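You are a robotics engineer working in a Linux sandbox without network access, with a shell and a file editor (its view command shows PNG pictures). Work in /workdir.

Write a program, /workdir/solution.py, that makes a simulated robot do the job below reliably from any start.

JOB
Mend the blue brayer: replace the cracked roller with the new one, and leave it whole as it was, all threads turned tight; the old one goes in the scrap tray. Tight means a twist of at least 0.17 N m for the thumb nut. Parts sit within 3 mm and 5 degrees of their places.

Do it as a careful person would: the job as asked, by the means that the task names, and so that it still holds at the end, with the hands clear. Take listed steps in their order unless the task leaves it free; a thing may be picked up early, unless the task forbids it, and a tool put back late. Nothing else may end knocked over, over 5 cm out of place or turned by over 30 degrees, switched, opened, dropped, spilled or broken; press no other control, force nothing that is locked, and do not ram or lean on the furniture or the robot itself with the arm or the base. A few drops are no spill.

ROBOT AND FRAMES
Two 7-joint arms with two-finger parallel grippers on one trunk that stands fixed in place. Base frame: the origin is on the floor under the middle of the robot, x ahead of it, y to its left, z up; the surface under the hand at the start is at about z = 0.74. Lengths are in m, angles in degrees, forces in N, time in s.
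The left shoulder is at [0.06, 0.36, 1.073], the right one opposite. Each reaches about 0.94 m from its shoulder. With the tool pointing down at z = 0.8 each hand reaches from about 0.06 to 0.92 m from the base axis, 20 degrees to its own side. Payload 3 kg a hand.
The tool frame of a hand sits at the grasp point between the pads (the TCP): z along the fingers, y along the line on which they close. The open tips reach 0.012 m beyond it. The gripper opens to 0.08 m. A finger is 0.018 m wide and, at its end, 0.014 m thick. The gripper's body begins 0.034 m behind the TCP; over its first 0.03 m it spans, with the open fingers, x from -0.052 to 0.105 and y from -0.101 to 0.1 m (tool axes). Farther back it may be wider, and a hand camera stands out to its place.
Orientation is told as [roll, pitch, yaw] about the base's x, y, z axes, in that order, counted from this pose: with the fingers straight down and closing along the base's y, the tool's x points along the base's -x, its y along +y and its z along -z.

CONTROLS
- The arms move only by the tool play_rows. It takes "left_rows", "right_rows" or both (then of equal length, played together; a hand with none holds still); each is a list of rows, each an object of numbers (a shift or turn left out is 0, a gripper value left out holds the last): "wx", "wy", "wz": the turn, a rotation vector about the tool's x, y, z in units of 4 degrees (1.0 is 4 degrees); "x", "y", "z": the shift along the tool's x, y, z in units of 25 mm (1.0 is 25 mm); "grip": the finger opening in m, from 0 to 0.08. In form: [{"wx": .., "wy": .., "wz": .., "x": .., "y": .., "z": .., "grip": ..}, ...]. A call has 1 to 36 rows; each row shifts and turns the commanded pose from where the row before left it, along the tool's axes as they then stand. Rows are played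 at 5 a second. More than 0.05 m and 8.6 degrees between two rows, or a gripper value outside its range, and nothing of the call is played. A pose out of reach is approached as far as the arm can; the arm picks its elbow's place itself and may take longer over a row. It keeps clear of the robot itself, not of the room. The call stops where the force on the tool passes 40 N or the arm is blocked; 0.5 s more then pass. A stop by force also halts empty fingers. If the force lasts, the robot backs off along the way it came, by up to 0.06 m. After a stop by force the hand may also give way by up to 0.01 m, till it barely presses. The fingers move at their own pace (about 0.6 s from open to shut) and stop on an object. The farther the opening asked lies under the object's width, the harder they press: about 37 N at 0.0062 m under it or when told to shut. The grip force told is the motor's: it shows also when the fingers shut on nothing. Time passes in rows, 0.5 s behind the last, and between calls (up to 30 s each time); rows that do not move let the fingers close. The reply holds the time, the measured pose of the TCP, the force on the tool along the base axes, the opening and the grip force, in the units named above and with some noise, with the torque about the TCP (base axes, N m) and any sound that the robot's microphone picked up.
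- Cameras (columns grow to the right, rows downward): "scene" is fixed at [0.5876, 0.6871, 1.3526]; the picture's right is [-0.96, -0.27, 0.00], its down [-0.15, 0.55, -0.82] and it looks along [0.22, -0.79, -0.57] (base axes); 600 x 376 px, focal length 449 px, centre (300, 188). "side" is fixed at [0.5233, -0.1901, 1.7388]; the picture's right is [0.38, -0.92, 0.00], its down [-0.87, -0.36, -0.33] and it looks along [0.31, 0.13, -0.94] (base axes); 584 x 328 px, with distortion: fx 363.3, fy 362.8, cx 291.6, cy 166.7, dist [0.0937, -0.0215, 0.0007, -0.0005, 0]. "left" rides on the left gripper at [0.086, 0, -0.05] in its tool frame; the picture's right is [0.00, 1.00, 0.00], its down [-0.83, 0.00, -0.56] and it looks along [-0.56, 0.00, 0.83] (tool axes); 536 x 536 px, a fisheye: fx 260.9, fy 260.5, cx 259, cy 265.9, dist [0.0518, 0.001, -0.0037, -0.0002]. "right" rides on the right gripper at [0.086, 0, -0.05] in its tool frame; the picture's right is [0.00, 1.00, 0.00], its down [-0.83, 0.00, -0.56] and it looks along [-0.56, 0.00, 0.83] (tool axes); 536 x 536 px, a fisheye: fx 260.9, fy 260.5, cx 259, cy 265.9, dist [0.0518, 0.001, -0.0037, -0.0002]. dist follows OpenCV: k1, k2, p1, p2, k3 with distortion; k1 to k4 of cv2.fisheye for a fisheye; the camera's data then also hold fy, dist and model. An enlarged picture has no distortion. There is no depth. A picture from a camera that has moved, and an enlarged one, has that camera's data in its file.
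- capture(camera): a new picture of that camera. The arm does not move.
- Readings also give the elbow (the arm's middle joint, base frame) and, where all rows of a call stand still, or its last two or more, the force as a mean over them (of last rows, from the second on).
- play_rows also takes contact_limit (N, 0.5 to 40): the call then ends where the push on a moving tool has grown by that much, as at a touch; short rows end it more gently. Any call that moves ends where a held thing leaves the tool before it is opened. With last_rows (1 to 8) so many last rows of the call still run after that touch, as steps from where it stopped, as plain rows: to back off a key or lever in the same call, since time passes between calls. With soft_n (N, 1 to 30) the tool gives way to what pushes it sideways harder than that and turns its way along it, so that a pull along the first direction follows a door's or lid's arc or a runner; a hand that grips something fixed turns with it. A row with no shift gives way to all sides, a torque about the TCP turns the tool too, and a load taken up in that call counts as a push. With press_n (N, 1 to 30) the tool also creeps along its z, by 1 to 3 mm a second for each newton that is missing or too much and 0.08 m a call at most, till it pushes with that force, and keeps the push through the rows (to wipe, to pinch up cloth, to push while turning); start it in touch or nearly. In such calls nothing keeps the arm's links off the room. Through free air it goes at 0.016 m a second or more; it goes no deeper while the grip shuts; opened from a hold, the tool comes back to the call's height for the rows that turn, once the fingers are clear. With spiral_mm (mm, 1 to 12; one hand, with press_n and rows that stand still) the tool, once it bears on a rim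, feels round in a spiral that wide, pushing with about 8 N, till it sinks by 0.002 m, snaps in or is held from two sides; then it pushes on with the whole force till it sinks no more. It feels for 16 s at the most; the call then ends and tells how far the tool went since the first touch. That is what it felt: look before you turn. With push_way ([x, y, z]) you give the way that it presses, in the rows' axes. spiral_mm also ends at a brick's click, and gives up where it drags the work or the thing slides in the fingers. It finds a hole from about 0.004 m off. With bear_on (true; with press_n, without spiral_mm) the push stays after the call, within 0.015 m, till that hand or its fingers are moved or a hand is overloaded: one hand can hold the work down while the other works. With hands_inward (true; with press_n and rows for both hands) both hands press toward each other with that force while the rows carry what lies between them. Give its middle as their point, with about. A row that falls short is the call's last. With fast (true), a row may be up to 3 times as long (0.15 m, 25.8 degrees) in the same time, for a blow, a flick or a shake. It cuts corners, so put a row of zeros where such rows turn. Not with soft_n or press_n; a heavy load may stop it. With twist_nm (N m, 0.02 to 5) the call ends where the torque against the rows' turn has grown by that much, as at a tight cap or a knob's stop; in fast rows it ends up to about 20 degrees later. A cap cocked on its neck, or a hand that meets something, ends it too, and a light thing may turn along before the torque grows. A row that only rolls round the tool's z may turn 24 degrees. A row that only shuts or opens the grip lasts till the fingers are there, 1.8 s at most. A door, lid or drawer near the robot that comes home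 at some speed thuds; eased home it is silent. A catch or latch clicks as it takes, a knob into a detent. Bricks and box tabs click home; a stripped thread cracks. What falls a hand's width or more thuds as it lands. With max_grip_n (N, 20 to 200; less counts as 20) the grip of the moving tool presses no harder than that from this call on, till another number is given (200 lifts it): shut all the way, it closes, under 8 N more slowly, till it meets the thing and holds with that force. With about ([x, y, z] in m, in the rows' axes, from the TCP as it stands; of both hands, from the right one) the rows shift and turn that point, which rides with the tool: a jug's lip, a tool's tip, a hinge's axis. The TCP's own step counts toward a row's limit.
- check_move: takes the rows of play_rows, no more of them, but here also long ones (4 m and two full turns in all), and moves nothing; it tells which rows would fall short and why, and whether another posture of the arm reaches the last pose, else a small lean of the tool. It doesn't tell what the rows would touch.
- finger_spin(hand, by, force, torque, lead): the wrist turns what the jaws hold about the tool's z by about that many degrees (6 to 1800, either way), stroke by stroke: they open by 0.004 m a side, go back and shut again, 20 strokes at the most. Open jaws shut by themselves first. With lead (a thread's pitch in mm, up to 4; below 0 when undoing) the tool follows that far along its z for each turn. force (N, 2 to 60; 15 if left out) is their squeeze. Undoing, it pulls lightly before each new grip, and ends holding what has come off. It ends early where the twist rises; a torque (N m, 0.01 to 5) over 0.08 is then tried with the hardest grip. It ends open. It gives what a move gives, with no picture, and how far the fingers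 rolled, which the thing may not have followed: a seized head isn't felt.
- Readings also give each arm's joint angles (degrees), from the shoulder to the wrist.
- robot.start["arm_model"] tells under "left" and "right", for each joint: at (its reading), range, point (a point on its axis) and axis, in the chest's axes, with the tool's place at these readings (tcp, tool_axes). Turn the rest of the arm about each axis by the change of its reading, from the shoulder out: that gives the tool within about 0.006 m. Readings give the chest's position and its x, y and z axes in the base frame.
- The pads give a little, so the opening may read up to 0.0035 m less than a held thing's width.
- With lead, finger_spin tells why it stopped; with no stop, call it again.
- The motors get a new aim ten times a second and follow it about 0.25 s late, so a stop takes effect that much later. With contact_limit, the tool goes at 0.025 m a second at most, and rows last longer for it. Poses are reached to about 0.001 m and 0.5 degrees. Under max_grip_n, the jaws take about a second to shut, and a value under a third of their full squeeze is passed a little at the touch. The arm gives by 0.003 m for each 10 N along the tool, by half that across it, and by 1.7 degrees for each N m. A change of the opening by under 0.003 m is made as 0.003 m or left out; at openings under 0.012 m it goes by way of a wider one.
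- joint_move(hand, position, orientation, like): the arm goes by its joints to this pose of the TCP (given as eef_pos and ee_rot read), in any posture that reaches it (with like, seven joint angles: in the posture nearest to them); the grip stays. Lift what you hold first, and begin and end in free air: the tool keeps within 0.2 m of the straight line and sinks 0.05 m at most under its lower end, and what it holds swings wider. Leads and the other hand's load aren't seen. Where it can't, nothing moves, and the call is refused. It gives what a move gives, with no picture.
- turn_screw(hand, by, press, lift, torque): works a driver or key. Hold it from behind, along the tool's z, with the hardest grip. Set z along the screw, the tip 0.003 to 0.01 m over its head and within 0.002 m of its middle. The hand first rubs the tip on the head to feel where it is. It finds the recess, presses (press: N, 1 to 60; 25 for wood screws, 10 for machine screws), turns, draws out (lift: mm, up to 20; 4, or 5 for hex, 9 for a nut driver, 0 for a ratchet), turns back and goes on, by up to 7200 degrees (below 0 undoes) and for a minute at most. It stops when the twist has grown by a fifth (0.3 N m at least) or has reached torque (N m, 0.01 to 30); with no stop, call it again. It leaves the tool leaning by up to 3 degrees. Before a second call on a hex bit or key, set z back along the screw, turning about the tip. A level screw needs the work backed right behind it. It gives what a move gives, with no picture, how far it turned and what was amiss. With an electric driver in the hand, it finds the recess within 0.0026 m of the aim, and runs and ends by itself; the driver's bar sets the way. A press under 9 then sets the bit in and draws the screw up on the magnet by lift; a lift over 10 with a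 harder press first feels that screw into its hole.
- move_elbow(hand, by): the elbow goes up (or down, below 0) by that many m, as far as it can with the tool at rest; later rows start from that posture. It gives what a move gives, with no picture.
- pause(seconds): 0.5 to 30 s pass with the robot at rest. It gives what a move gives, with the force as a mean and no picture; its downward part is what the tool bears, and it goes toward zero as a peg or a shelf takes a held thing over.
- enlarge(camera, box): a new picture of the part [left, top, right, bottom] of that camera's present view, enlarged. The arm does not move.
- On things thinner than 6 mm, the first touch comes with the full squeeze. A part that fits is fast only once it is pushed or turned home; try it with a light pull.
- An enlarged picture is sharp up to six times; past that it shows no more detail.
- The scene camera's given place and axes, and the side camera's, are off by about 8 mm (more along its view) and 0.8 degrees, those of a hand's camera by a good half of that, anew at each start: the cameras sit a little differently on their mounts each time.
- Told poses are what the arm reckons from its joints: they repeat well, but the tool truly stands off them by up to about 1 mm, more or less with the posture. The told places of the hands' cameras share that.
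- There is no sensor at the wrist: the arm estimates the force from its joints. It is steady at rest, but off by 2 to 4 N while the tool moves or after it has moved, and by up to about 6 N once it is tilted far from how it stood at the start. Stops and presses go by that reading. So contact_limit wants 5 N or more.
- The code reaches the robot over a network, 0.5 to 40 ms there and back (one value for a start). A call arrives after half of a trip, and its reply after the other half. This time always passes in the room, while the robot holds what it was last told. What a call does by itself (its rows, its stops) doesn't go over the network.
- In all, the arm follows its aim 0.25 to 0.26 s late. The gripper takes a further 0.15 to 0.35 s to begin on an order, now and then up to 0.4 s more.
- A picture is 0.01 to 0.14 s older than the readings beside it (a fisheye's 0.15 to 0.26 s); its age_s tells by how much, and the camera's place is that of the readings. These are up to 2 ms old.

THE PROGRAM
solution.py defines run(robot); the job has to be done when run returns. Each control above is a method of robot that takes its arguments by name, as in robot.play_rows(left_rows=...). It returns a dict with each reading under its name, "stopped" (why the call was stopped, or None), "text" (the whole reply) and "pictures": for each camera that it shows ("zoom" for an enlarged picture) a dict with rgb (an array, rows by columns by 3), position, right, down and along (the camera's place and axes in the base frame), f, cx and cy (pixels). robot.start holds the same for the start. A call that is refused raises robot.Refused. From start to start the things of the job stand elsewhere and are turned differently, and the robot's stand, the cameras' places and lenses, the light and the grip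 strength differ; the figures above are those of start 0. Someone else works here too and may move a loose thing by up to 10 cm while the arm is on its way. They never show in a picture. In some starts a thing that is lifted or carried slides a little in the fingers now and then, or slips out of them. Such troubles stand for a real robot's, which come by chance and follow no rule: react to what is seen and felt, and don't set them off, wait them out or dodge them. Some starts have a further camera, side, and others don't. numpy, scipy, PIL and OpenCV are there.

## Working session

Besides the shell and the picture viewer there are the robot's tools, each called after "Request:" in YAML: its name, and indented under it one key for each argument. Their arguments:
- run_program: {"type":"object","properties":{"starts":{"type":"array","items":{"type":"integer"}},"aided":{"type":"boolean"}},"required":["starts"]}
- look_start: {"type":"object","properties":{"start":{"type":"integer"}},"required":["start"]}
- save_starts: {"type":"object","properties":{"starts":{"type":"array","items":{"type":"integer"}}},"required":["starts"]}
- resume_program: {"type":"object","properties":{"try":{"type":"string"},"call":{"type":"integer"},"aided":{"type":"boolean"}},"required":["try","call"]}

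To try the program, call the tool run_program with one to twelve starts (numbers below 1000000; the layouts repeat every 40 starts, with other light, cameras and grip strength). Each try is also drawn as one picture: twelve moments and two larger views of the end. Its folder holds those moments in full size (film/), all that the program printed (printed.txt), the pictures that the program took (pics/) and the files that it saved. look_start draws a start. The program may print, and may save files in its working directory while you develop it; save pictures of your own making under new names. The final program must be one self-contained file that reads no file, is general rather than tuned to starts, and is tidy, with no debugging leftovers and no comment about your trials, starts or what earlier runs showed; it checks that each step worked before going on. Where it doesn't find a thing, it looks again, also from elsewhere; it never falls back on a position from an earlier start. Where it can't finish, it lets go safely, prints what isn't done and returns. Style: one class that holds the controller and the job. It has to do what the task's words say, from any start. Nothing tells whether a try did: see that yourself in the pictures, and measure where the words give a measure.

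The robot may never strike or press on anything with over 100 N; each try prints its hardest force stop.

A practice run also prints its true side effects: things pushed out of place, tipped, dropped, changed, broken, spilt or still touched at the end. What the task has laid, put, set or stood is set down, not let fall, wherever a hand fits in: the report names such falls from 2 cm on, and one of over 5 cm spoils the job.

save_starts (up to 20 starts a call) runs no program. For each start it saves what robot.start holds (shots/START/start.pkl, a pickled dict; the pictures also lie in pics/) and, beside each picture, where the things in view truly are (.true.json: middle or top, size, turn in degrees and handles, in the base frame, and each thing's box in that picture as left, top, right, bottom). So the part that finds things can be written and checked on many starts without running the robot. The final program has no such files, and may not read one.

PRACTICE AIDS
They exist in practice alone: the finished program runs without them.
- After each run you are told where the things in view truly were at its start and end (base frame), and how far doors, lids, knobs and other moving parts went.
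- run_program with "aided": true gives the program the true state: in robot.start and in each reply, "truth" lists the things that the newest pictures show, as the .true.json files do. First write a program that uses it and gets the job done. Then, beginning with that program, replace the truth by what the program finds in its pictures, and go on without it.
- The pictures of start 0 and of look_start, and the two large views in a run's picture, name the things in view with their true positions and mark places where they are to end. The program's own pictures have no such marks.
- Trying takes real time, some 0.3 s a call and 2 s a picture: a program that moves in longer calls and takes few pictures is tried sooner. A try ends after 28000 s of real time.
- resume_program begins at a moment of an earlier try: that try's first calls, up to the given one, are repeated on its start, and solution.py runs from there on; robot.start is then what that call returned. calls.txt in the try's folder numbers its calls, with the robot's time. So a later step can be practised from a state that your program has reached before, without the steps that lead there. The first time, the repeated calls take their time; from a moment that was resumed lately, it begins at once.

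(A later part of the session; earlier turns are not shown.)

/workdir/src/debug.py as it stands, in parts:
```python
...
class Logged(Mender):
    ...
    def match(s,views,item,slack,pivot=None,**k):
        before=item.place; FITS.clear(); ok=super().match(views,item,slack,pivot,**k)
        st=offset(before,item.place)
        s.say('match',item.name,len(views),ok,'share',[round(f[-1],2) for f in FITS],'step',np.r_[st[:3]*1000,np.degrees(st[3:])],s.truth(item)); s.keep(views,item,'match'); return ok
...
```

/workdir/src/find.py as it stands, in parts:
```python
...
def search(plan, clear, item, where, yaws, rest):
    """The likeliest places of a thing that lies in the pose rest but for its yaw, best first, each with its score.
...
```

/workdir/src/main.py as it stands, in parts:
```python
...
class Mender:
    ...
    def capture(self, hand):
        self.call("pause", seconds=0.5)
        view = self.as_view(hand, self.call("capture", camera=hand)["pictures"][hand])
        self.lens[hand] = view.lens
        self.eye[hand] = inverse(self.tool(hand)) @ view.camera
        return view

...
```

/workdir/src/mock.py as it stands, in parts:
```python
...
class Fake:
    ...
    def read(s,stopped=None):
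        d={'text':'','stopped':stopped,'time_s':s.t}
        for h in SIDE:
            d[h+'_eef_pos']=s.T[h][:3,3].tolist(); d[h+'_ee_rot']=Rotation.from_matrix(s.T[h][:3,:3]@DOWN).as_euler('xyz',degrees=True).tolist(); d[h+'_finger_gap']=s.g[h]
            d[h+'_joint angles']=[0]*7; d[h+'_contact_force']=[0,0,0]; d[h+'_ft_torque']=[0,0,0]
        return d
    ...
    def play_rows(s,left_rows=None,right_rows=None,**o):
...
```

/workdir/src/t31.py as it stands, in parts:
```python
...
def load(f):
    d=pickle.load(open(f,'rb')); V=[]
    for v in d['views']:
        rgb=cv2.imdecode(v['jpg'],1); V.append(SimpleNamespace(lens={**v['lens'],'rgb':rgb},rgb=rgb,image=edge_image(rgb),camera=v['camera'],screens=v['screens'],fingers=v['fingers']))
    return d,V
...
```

Request:
resume_program:
  try: "041_start480"
  call: 434
  aided: true

```text
start 480: the program ran to its end; ended at 818 s after 60 calls; force stops 0; side effects: br frame is still touched; picture: runs/042_start480/film.png
truly, at the start (base frame, m): brayer frame middle [0.789, -0.077, 0.766], turned -17.0 degrees; new roller middle [0.941, -0.281, 0.762], turned -37.0 degrees; keeper plate middle [0.769, -0.139, 0.786], turned -17.0 degrees; thumb nut middle [0.728, -0.102, 0.789], turned -17.0 degrees; thumb nut middle [0.824, -0.132, 0.789], turned -17.0 degrees; cracked roller middle [0.764, -0.157, 0.77], turned -17.0 degrees; scrap top [0.81, 0.2, 0.744], turned -87.0 degrees; roller cradle middle [0.81, -0.34, 0.758], turned 0.0 degrees
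truly, at the end (base frame, m): brayer frame middle [0.719, -0.088, 0.766], turned -5.0 degrees; new roller middle [0.712, -0.172, 0.771], turned -5.0 degrees; keeper plate middle [0.714, -0.153, 0.786], turned -5.0 degrees; thumb nut middle [0.665, -0.125, 0.791], turned 106.0 degrees; thumb nut middle [0.694, -0.344, 0.748], turned -79.0 degrees; cracked roller middle [0.814, 0.2, 0.766], turned 3.0 degrees; scrap top [0.81, 0.2, 0.744], turned -87.0 degrees; scrap tray middle [0.81, 0.2, 0.755], turned -87.0 degrees; roller cradle middle [0.81, -0.34, 0.758], turned 0.0 degrees; leaflet middle [1.119, 0.019, 0.873], turned -94.0 degrees
FAILED step 9 call 494 KeyError: 'right_finger_gap'
```

```bash
cd /workdir/src; sed -i "s/'gap',rep\['right_finger_gap'\],rep\['right_gripper_force'\],'F',rep\['right_contact_force'\],'T',rep\['right_ft_torque'\],'L',show(s.tool('left')),rep\['left_finger_gap'\],rep\['left_contact_force'\],rep\['right_joint angles'\]/[s.readings[k] for k in ('right_finger_gap','right_gripper_force','right_contact_force','right_ft_torque','left_finger_gap','left_contact_force','right_joint angles')]/" debug.py
cat > ../solution.py <<'E'
import numpy as np
def run(robot):
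    def say(r,tag):
        print(tag,r['time_s'],r.get('stopped') and r['stopped'][:90],*[r[k] for k in ('right_eef_pos','right_ee_rot','right_finger_gap','right_gripper_force','right_contact_force','right_ft_torque','left_eef_pos','left_finger_gap','left_contact_force','right_joint angles')],[(t['centre'],t['yaw'],t['tilt']) for t in r.get('truth',[]) if 'nut' in t['name'] or 'frame' in t['name']])
    r=robot.start; say(r,'start')
    r=robot.play_rows(left_rows=[{}]*15,right_rows=[{'wz':2}]*15,twist_nm=.25); say(r,'roll')
    print([l for l in r['text'].split('\n') if not l.startswith(('left','right','chest'))])
    robot.capture(camera='right'); robot.capture(camera='left'); robot.capture(camera='scene')
E
```

```text
(no output)
```

Request:
resume_program:
  try: "041_start480"
  call: 504
  aided: true

```text
start 480: the program ran to its end; ended at 857 s after 4 calls; force stops 0; side effects: br frame is still touched; br nut0 is still touched; picture: runs/043_start480/film.png
truly, at the start (base frame, m): brayer frame middle [0.789, -0.077, 0.766], turned -17.0 degrees; new roller middle [0.941, -0.281, 0.762], turned -37.0 degrees; keeper plate middle [0.769, -0.139, 0.786], turned -17.0 degrees; thumb nut middle [0.728, -0.102, 0.789], turned -17.0 degrees; thumb nut middle [0.824, -0.132, 0.789], turned -17.0 degrees; cracked roller middle [0.764, -0.157, 0.77], turned -17.0 degrees; scrap top [0.81, 0.2, 0.744], turned -87.0 degrees; roller cradle middle [0.81, -0.34, 0.758], turned 0.0 degrees
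truly, at the end (base frame, m): brayer frame middle [0.72, -0.088, 0.766], turned -5.0 degrees; new roller middle [0.713, -0.172, 0.771], turned -4.0 degrees; keeper plate middle [0.715, -0.153, 0.786], turned -4.0 degrees; thumb nut middle [0.666, -0.126, 0.789], turned -160.0 degrees; thumb nut middle [0.694, -0.344, 0.748], turned -79.0 degrees; cracked roller middle [0.814, 0.2, 0.766], turned 3.0 degrees; scrap top [0.81, 0.2, 0.744], turned -87.0 degrees; scrap tray middle [0.81, 0.2, 0.755], turned -87.0 degrees; roller cradle middle [0.81, -0.34, 0.758], turned 0.0 degrees; leaflet middle [1.119, 0.019, 0.873], turned -94.0 degrees
start 855.3 None [0.6661, -0.1248, 0.803] [0.0, -0.1, 120.9] 0.0233 44.5 [1.1, 1.5, 0.1] [-0.29, 0.15, 0.03] [0.7262, -0.0093, 0.7625] 0.0274 [1.0, 2.5, 3.5] [-1.5, 42.7, 24.4, 102.4, -25.5, 40.4, -84.0] [([0.72, -0.088, 0.766], -5.0, 0), ([0.666, -0.126, 0.789], -134.0, 0), ([0.694, -0.344, 0.748], -79.0, 0)]
roll 856.7 stopped in row 5 (right hand): the torque grew by the amount asked; the commanded pose is  [0.6661, -0.1252, 0.8031] [0.0, -0.2, 95.2] 0.0233 45.0 [-0.6, 0.5, -1.0] [-0.28, -0.36, -0.37] [0.7261, -0.0097, 0.7625] 0.0274 [-1.6, 0.6, 2.4] [2.6, 41.4, 19.8, 102.9, -20.4, 39.2, -61.4] [([0.72, -0.088, 0.766], -5.0, 0), ([0.666, -0.126, 0.789], -160.0, 0), ([0.694, -0.344, 0.748], -79.0, 0)]
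['time_s: 856.7', 'stopped in row 5 (right hand): the torque grew by the amount asked; the commanded pose is now the measured one']
```

```bash
cd /workdir/runs; grep -c "retrieve" 041_start480/log.txt; grep -n "find \|retrieve\|left the\|slid" 041_start480/log.txt | cut -c1-160 | head; grep "match.* step" 041_start480/log.txt | grep -v "brayer\|False" | awk -F'step' '{print substr($1,1,40) $2}' | cut -c1-100 | sed -n 1,60p | awk '{print}' | grep -v "thumb" | head -14; python3 - <<'E'
import pickle,glob,cv2,numpy as np
ims=[]
for n in (493,508,519):
    for f in sorted(glob.glob(f'041_start480/v*_{n}_near*match.pkl'))[:1]:
        v=pickle.load(open(f,'rb'))['views'][0]; im=cv2.imdecode(v['jpg'],1)[...,::-1].copy(); im=cv2.resize(im,(480,480)); cv2.putText(im,str(n),(2,16),0,.6,(255,0,255),1); ims.append(im)
cv2.imwrite('/workdir/view/a.png',np.hstack(ims))
E
cat tight.py
```

```text
0
3:   4    6.8 find brayer
7:  21   37.0 find scrap tray [left,right]
148: 334  588.6   find scrap tray
  26   45.6  match scrap tray 1 True sha [ 1.2  1.4  0.  -0.  -0.   0.9] err[-0.6  1.9  0. ] yaw 3.4
  45   77.4 match new roller 1 True shar [ 2.9  0.3  3.9 -0.  -0.7  0.5] err[0.8 3.6 0.9] yaw 143.0/
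  47   82.1 match roller cradle 1 True s [ 0.7  0.7 -0.   0.  -0.  -0.1] err[ 2.1  2.1 -0. ] yaw 0.6
  49   83.3 match new roller 1 True shar [ 0.3  0.2  0.4 -0.  -0.1  0. ] err[0.5 3.6 1.3] yaw 143.0/
  53   97.3    match new roller 1 True s [-0.6  2.  -1.4 -0.  -0.3  0. ] err[-0.2  1.7 -0.1] yaw 143
  56   98.4    match roller cradle 2 Tru [-1.3 -1.8 -0.   0.  -0.  -0.1] err[ 0.8  0.3 -0. ] yaw 0.5
  66  112.1    match new roller 1 True s [-1.   1.2  1.5  0.   0.5 -1.4] err[0.3 1.3 1. ] yaw -173.2
  70  122.6   match new roller 1 True sh [ 0.7 -0.3 -0.3 -0.   0.2 -0.1] err[-0.4  1.5  0.7] yaw -17
  73  123.8   match roller cradle 2 True [-0.6  1.  -0.  -0.   0.  -0.4] err[ 0.2  1.3 -0. ] yaw 0.1
  80  137.4   match new roller 1 True sh [-0.3  0.1  0.2  0.   0.2  0.1] err[-0.7  1.4  0.9] yaw 0.3
  88  145.5   match new roller 1 True sh [ 0.5  0.4  0.4  0.  -0.2  0.4] err[-0.5  1.4  0.3] yaw 0.4
 281  502.0   match keeper plate 2 True  [ 0.1 -0.5  2.1  0.3 -0.4  0.3] err[ 0.7  1.9 -0.2] yaw 0.2
 290  509.3   match keeper plate 2 True  [ 0.2 -0.5 -0.   0.  -0.  -0.1] err[ 0.2  1.5 -0. ] yaw -0.
 307  555.9    match cracked roller 1 Tr [-0.8  0.3  0.4  0.  -0.3  0. ] err[-1.   1.3  0.4] yaw 30.
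import glob,re,collections,sys
import numpy as np
rows=collections.Counter(); D=[]; odd=[]; bx=[]
for f in sorted(glob.glob((sys.argv[1] if len(sys.argv)>1 else '0[23]')+'*/log.txt')):
    L=open(f).read().split('\n'); first={}; stops=[]
    for i,l in enumerate(L):
        m=re.search(r'nut_rise (\w+) thumb nut -> ([-\d.]+)',l)
        if m: first.setdefault(m.group(1),float(m.group(2)))
        m=re.search(r"twist_nm': ([\d.]+)\} stopped in row (\d+)",l)
        if m: stops.append(int(m.group(2)))
        m=re.search(r'turn_down (\w+) thumb nut (\d+) -> (\w+)',l)
        if m:
            if m.group(3)=='True':
                n=next((re.search(r'-> ([-\d.]+)',x) for x in L[i:i+8] if 'nut_rise' in x),None)
                e=next((re.search(r'err\[(.*?)\]',x) for x in L[i:i+8] if 'match brayer' in x),None)
                if n and m.group(1) in first:
                    d=1000*(float(n.group(1))-first[m.group(1)]); D.append(d); rows[tuple(stops[-2:])]+=1
                    if e: bx.append([float(a) for a in e.group(1).split()])
                    if d>.8 or max(stops[-1:])>4: odd.append((f[:12],m.group(1),m.group(2),stops,round(1000*first[m.group(1)],1),round(1000*float(n.group(1)),1)))
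            stops=[]
print(len(D),'rise-tight pct',np.percentile(D,[0,5,50,95,100]).round(2)); print(sorted(rows.items())); print('brayer err',np.percentile(bx,[0,5,50,95,100],axis=0).round(1).T.tolist())
for o in odd: print(o)
```

View /workdir/view/a.png

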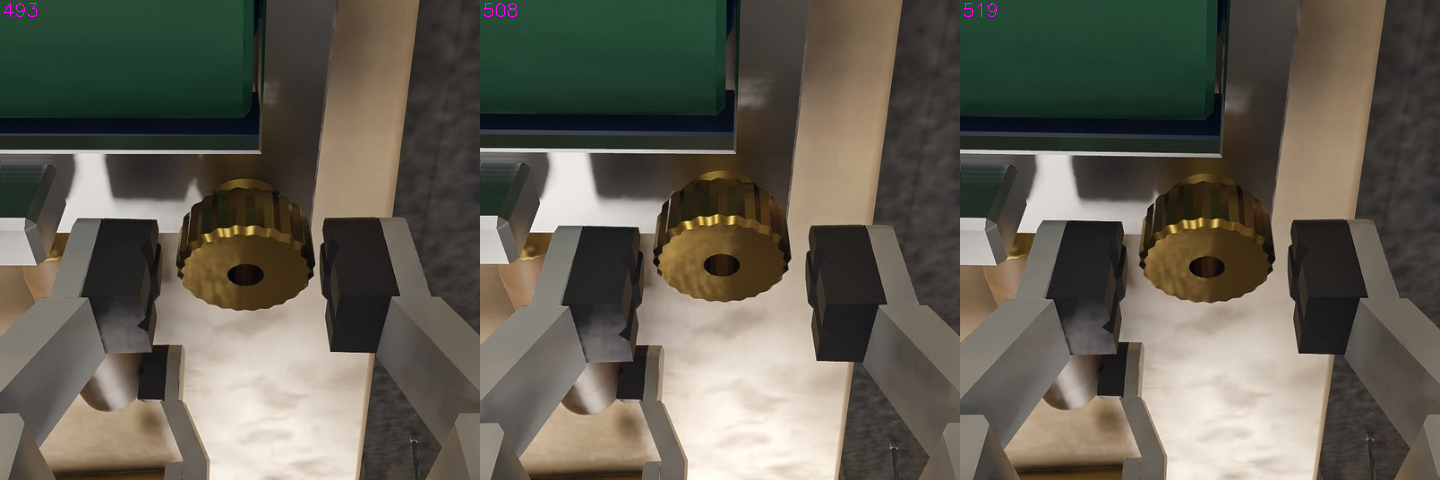

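```bash
cd /workdir/runs; cat > twist.py <<'E'
import glob,re,sys,collections
import numpy as np
S=[]
for f in sorted(glob.glob((sys.argv[1] if len(sys.argv)>1 else '0[234]')+'*/log.txt')):
    L=open(f).read().split('\n'); first={}; stops=[]; last=None
    for i,l in enumerate(L):
        m=re.search(r'nut_rise (\w+) thumb nut -> ([-\d.]+)',l)
        if m: first.setdefault(m.group(1),float(m.group(2)))
        m=re.search(r"twist_nm': ([\d.]+)\} stopped in row (\d+).*torque grew.* T \[(.*)\]",l)
        if m: stops.append((int(l.split()[0]),float(m.group(1)),int(m.group(2)),*eval(m.group(3))))
        m=re.search(r'turn_down (\w+) thumb nut (\d+) -> (\w+)',l)
        if m:
            n=next((re.search(r'-> ([-\d.]+)',x) for x in L[i:i+8] if 'nut_rise' in x),None)
            if n and m.group(1) in first: S.append(dict(f=f[:12],nut=m.group(1),step=int(m.group(2)),ok=m.group(3)=='True',d=1000*(float(n.group(1))-first[m.group(1)]),stops=stops))
            stops=[]
P=lambda a:np.percentile(a,[0,1,5,25,50,75,95,99,100]).round(2).tolist()
false=[s for r in S if r['d']>1.2 for s in r['stops']]
print('false stops',len(false),'Tz',P([s[5] for s in false]),collections.Counter(s[2] for s in false),collections.Counter((r['nut'],r['step']) for r in S if r['d']>1.2 for s in r['stops']))
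T=[r for r in S if r['ok'] and r['d']<1.2]
print('tight',len(T),'d',P([r['d'] for r in T]))
for k in (-3,-2,-1):
    Q=[r['stops'][k] for r in T if len(r['stops'])>=-k]; print(k,'Tz',P([s[5] for s in Q]),sorted(collections.Counter(s[2] for s in Q).items()))
for r in T:
    if r['stops'][-1][5]>-.2 or r['stops'][-1][2]>3: print(r['f'],r['nut'],r['step'],round(r['d'],1),[(s[1],s[2],s[5]) for s in r['stops'][-4:]])
print('down but not found tight',[(r['f'],r['nut'],round(r['d'],1),[(s[1],s[2],s[5]) for s in r['stops'][-3:]]) for r in S if not r['ok'] and r['d']<-.1][:12])
E
python3 twist.py
```

```text
false stops 109 Tz [-0.32, -0.24, -0.18, -0.03, 0.08, 0.15, 0.26, 0.35, 0.37] Counter({3: 50, 4: 20, 5: 18, 6: 14, 9: 3, 2: 2, 15: 1, 8: 1}) Counter({('far', 24): 54, ('near', 24): 48, ('far', 8): 7})
tight 108 d [-5.9, -5.79, -0.66, -0.2, 0.0, 0.2, 0.46, 0.7, 0.8]
-3 Tz [-0.4, -0.39, -0.32, -0.21, -0.09, -0.01, 0.15, 0.18, 0.18] [(2, 14), (3, 10), (4, 5), (5, 6), (6, 3), (7, 2), (11, 4), (12, 2), (14, 1), (15, 2)]
-2 Tz [-0.45, -0.43, -0.37, -0.24, -0.13, -0.03, 0.14, 0.22, 0.23] [(2, 45), (3, 30), (4, 8), (5, 5), (6, 6), (7, 7), (9, 2), (10, 2), (11, 1), (14, 1), (15, 1)]
-1 Tz [-0.43, -0.41, -0.36, -0.2, -0.11, 0.0, 0.17, 0.22, 0.23] [(2, 59), (3, 34), (4, 8), (5, 3), (6, 1), (7, 1), (15, 2)]
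028_start124 near 8 0.3 [(0.25, 3, -0.08), (0.25, 3, -0.07)]
028_start124 far 8 0.3 [(0.25, 2, 0.14), (0.25, 2, 0.16)]
028_start126 near 8 0.3 [(0.25, 6, 0.04), (0.25, 3, 0.04)]
028_start126 far 8 -0.5 [(0.25, 7, -0.05), (0.25, 3, -0.02)]
028_start131 near 8 0.0 [(0.25, 2, 0.05), (0.25, 5, -0.07)]
028_start138 near 8 -0.1 [(0.25, 11, -0.14), (0.25, 2, 0.23)]
028_start138 far 8 0.4 [(0.25, 15, 0.14), (0.25, 15, 0.06)]
028_start139 near 8 0.0 [(0.25, 3, -0.24), (0.25, 2, -0.05)]
028_start139 far 8 -1.3 [(0.25, 14, -0.23), (0.25, 15, 0.09)]
028_start160 near 8 0.3 [(0.25, 2, -0.26), (0.25, 3, 0.03)]
028_start160 far 8 0.2 [(0.25, 10, -0.21), (0.25, 3, 0.0)]
029_start154 near 8 -0.2 [(0.25, 2, -0.16), (0.25, 2, -0.18)]
030_start139 near 8 -5.8 [(0.25, 3, -0.03), (0.25, 2, 0.05)]
031_start139 near 8 -5.7 [(0.25, 2, -0.15), (0.25, 3, -0.05)]
032_start211 near 8 0.1 [(0.25, 2, -0.4), (0.25, 2, -0.17)]
032_start211 far 8 0.2 [(0.25, 12, -0.34), (0.25, 2, 0.05), (0.25, 2, 0.05)]
032_start213 far 8 -0.5 [(0.25, 9, -0.1), (0.25, 2, -0.13)]
032_start218 near 8 0.1 [(0.25, 2, 0.0), (0.25, 2, -0.08)]
032_start218 far 8 -0.2 [(0.25, 3, -0.22), (0.25, 3, 0.17)]
032_start229 far 8 0.1 [(0.25, 3, -0.22), (0.25, 2, -0.13)]
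032_start237 near 8 0.0 [(0.25, 8, 0.13), (0.25, 11, -0.04), (0.25, 2, 0.17), (0.25, 5, -0.16)]
032_start237 far 8 -0.2 [(0.25, 15, -0.11), (0.25, 2, 0.03), (0.25, 2, 0.1)]
032_start240 near 8 0.2 [(0.25, 4, 0.1), (0.25, 4, 0.19)]
032_start240 far 8 0.1 [(0.25, 11, -0.08), (0.25, 2, 0.13), (0.25, 2, 0.15)]
034_start281 near 8 -0.1 [(0.25, 3, -0.17), (0.25, 3, 0.0)]
034_start281 far 8 -0.3 [(0.25, 2, -0.07), (0.25, 2, 0.1)]
034_start284 near 8 0.3 [(0.25, 3, -0.07), (0.25, 3, -0.14)]
034_start287 near 8 -0.2 [(0.25, 4, -0.06), (0.25, 4, -0.06)]
034_start287 far 8 -0.2 [(0.25, 7, 0.0), (0.25, 3, -0.16)]
034_start300 near 8 0.1 [(0.25, 3, -0.07), (0.25, 12, -0.22), (0.25, 2, -0.25), (0.25, 2, 0.06)]
034_start300 far 8 -0.1 [(0.25, 3, -0.13), (0.25, 3, -0.18)]
035_start322 far 8 -0.4 [(0.25, 14, -0.38), (0.25, 3, -0.41), (0.25, 4, -0.34)]
035_start325 near 8 0.8 [(0.25, 11, -0.07), (0.25, 3, -0.12), (0.25, 3, -0.06)]
035_start325 far 8 0.5 [(0.25, 3, -0.2), (0.25, 3, -0.17)]
035_start329 near 8 0.2 [(0.25, 2, -0.13), (0.25, 2, -0.05)]
035_start329 far 8 -0.2 [(0.25, 3, 0.02), (0.25, 3, -0.14)]
035_start331 far 8 -0.1 [(0.25, 6, 0.02), (0.25, 2, -0.07)]
035_start333 near 8 0.0 [(0.25, 2, -0.11), (0.25, 3, -0.03)]
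035_start333 far 8 0.1 [(0.25, 4, -0.32), (0.25, 2, -0.01)]
035_start338 far 8 0.7 [(0.25, 3, -0.2), (0.25, 2, -0.09)]
035_start340 far 8 0.3 [(0.25, 4, -0.34), (0.25, 2, -0.1)]
035_start357 near 8 0.2 [(0.25, 6, -0.06), (0.25, 2, 0.01)]
035_start357 far 8 0.1 [(0.25, 2, -0.13), (0.25, 2, -0.01)]
036_start364 near 8 -0.3 [(0.25, 2, -0.39), (0.25, 2, -0.19)]
036_start364 far 8 -0.3 [(0.25, 7, -0.18), (0.25, 3, -0.16)]
036_start366 near 8 0.3 [(0.25, 15, 0.0), (0.25, 3, -0.15), (0.25, 2, -0.05)]
036_start366 far 8 -0.3 [(0.25, 5, -0.07), (0.25, 4, -0.16)]
036_start367 near 8 -0.3 [(0.25, 2, 0.11), (0.25, 3, 0.03)]
036_start370 near 8 -0.3 [(0.25, 3, -0.24), (0.25, 3, 0.03)]
036_start374 near 8 -0.1 [(0.25, 3, -0.06), (0.25, 3, -0.18)]
036_start383 near 8 0.0 [(0.25, 3, -0.15), (0.25, 4, -0.2)]
036_start383 far 8 0.4 [(0.25, 6, -0.18), (0.25, 3, -0.13)]
036_start389 near 8 0.7 [(0.25, 4, -0.14), (0.25, 2, -0.15)]
036_start389 far 8 -0.1 [(0.25, 7, 0.0), (0.25, 2, -0.16)]
037_start404 near 8 -0.1 [(0.25, 3, -0.07), (0.25, 2, -0.26), (0.25, 2, -0.04)]
037_start405 near 8 0.1 [(0.25, 5, -0.11), (0.25, 4, -0.29), (0.25, 2, -0.15)]
037_start405 far 8 -0.3 [(0.25, 3, -0.21), (0.25, 3, -0.43), (0.25, 4, -0.2)]
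037_start407 near 8 0.1 [(0.25, 16, 0.05), (0.25, 3, 0.18), (0.25, 2, 0.15), (0.25, 2, 0.2)]
037_start407 far 8 -0.2 [(0.25, 7, -0.03), (0.25, 3, 0.18), (0.25, 6, 0.23), (0.25, 2, -0.11)]
037_start408 near 8 -0.1 [(0.25, 4, -0.27), (0.25, 3, -0.24), (0.25, 3, -0.19)]
037_start415 near 8 0.1 [(0.25, 9, -0.09), (0.25, 2, -0.13), (0.25, 2, -0.06), (0.25, 2, 0.22)]
037_start415 far 8 -0.5 [(0.25, 3, 0.03), (0.25, 3, -0.03), (0.25, 3, 0.04)]
037_start417 near 8 0.1 [(0.25, 2, -0.09), (0.25, 2, -0.31), (0.25, 2, -0.12)]
039_start427 far 8 -5.9 [(0.25, 10, -0.09), (0.25, 5, -0.19), (0.25, 3, -0.01), (0.25, 4, -0.11)]
041_start483 near 8 0.3 [(0.25, 5, 0.04), (0.25, 7, -0.11), (0.25, 3, -0.05)]
041_start483 far 8 0.0 [(0.25, 7, 0.14), (0.25, 5, -0.25), (0.25, 2, -0.05)]
041_start484 far 8 -0.6 [(0.25, 2, 0.03), (0.25, 2, -0.14), (0.25, 2, 0.1)]
041_start485 near 8 0.1 [(0.25, 2, -0.22), (0.25, 2, -0.14), (0.25, 2, -0.19)]
041_start488 near 8 0.3 [(0.25, 4, -0.1), (0.25, 3, 0.07), (0.25, 2, -0.13)]
041_start488 far 8 -0.5 [(0.25, 2, -0.09), (0.25, 6, -0.3), (0.25, 2, 0.04)]
041_start491 near 8 0.2 [(0.25, 16, 0.01), (0.25, 4, -0.01), (0.25, 2, -0.1), (0.25, 2, -0.05)]
041_start491 far 8 0.4 [(0.25, 4, -0.15), (0.25, 2, -0.02), (0.25, 2, 0.03)]
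041_start494 near 8 0.2 [(0.25, 13, 0.04), (0.25, 3, -0.06), (0.25, 2, -0.23), (0.25, 2, -0.14)]
041_start494 far 8 0.7 [(0.25, 4, 0.01), (0.25, 6, -0.08), (0.25, 5, 0.08), (0.25, 4, 0.08)]
041_start503 near 8 0.1 [(0.25, 4, -0.06), (0.25, 3, 0.22), (0.25, 2, -0.08)]
041_start503 far 8 -0.1 [(0.25, 2, 0.07), (0.25, 2, -0.01), (0.25, 2, -0.11)]
041_start504 near 8 0.1 [(0.25, 5, 0.11), (0.25, 5, 0.1), (0.25, 7, -0.17)]
041_start504 far 8 -0.1 [(0.25, 5, -0.14), (0.25, 2, 0.19), (0.25, 2, -0.02)]
041_start506 near 8 0.2 [(0.25, 12, -0.07), (0.25, 2, -0.23), (0.25, 2, -0.07), (0.25, 2, -0.06)]
041_start506 far 8 0.0 [(0.25, 7, 0.16), (0.25, 7, -0.13), (0.25, 6, 0.18)]
041_start511 near 8 0.2 [(0.25, 11, 0.01), (0.25, 3, -0.01), (0.25, 3, -0.05), (0.25, 3, 0.05)]
041_start511 far 8 0.1 [(0.25, 5, 0.14), (0.25, 4, -0.02), (0.25, 5, -0.09)]
down but not found tight [('028_start126', 'far', -0.2, []), ('028_start131', 'near', -0.1, [(0.25, 4, 0.02)]), ('029_start154', 'near', -0.3, [(0.25, 11, 0.26)]), ('030_start139', 'near', -2.2, []), ('030_start139', 'near', -4.3, []), ('030_start139', 'near', -5.8, [(0.25, 3, 0.1)]), ('031_start139', 'near', -2.0, []), ('031_start139', 'near', -4.1, []), ('031_start139', 'near', -5.8, [(0.25, 5, -0.18)]), ('032_start213', 'near', -0.1, [(0.25, 15, 0.1), (0.25, 15, -0.26)]), ('032_start213', 'far', -0.3, []), ('032_start218', 'far', -0.2, [])]
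```

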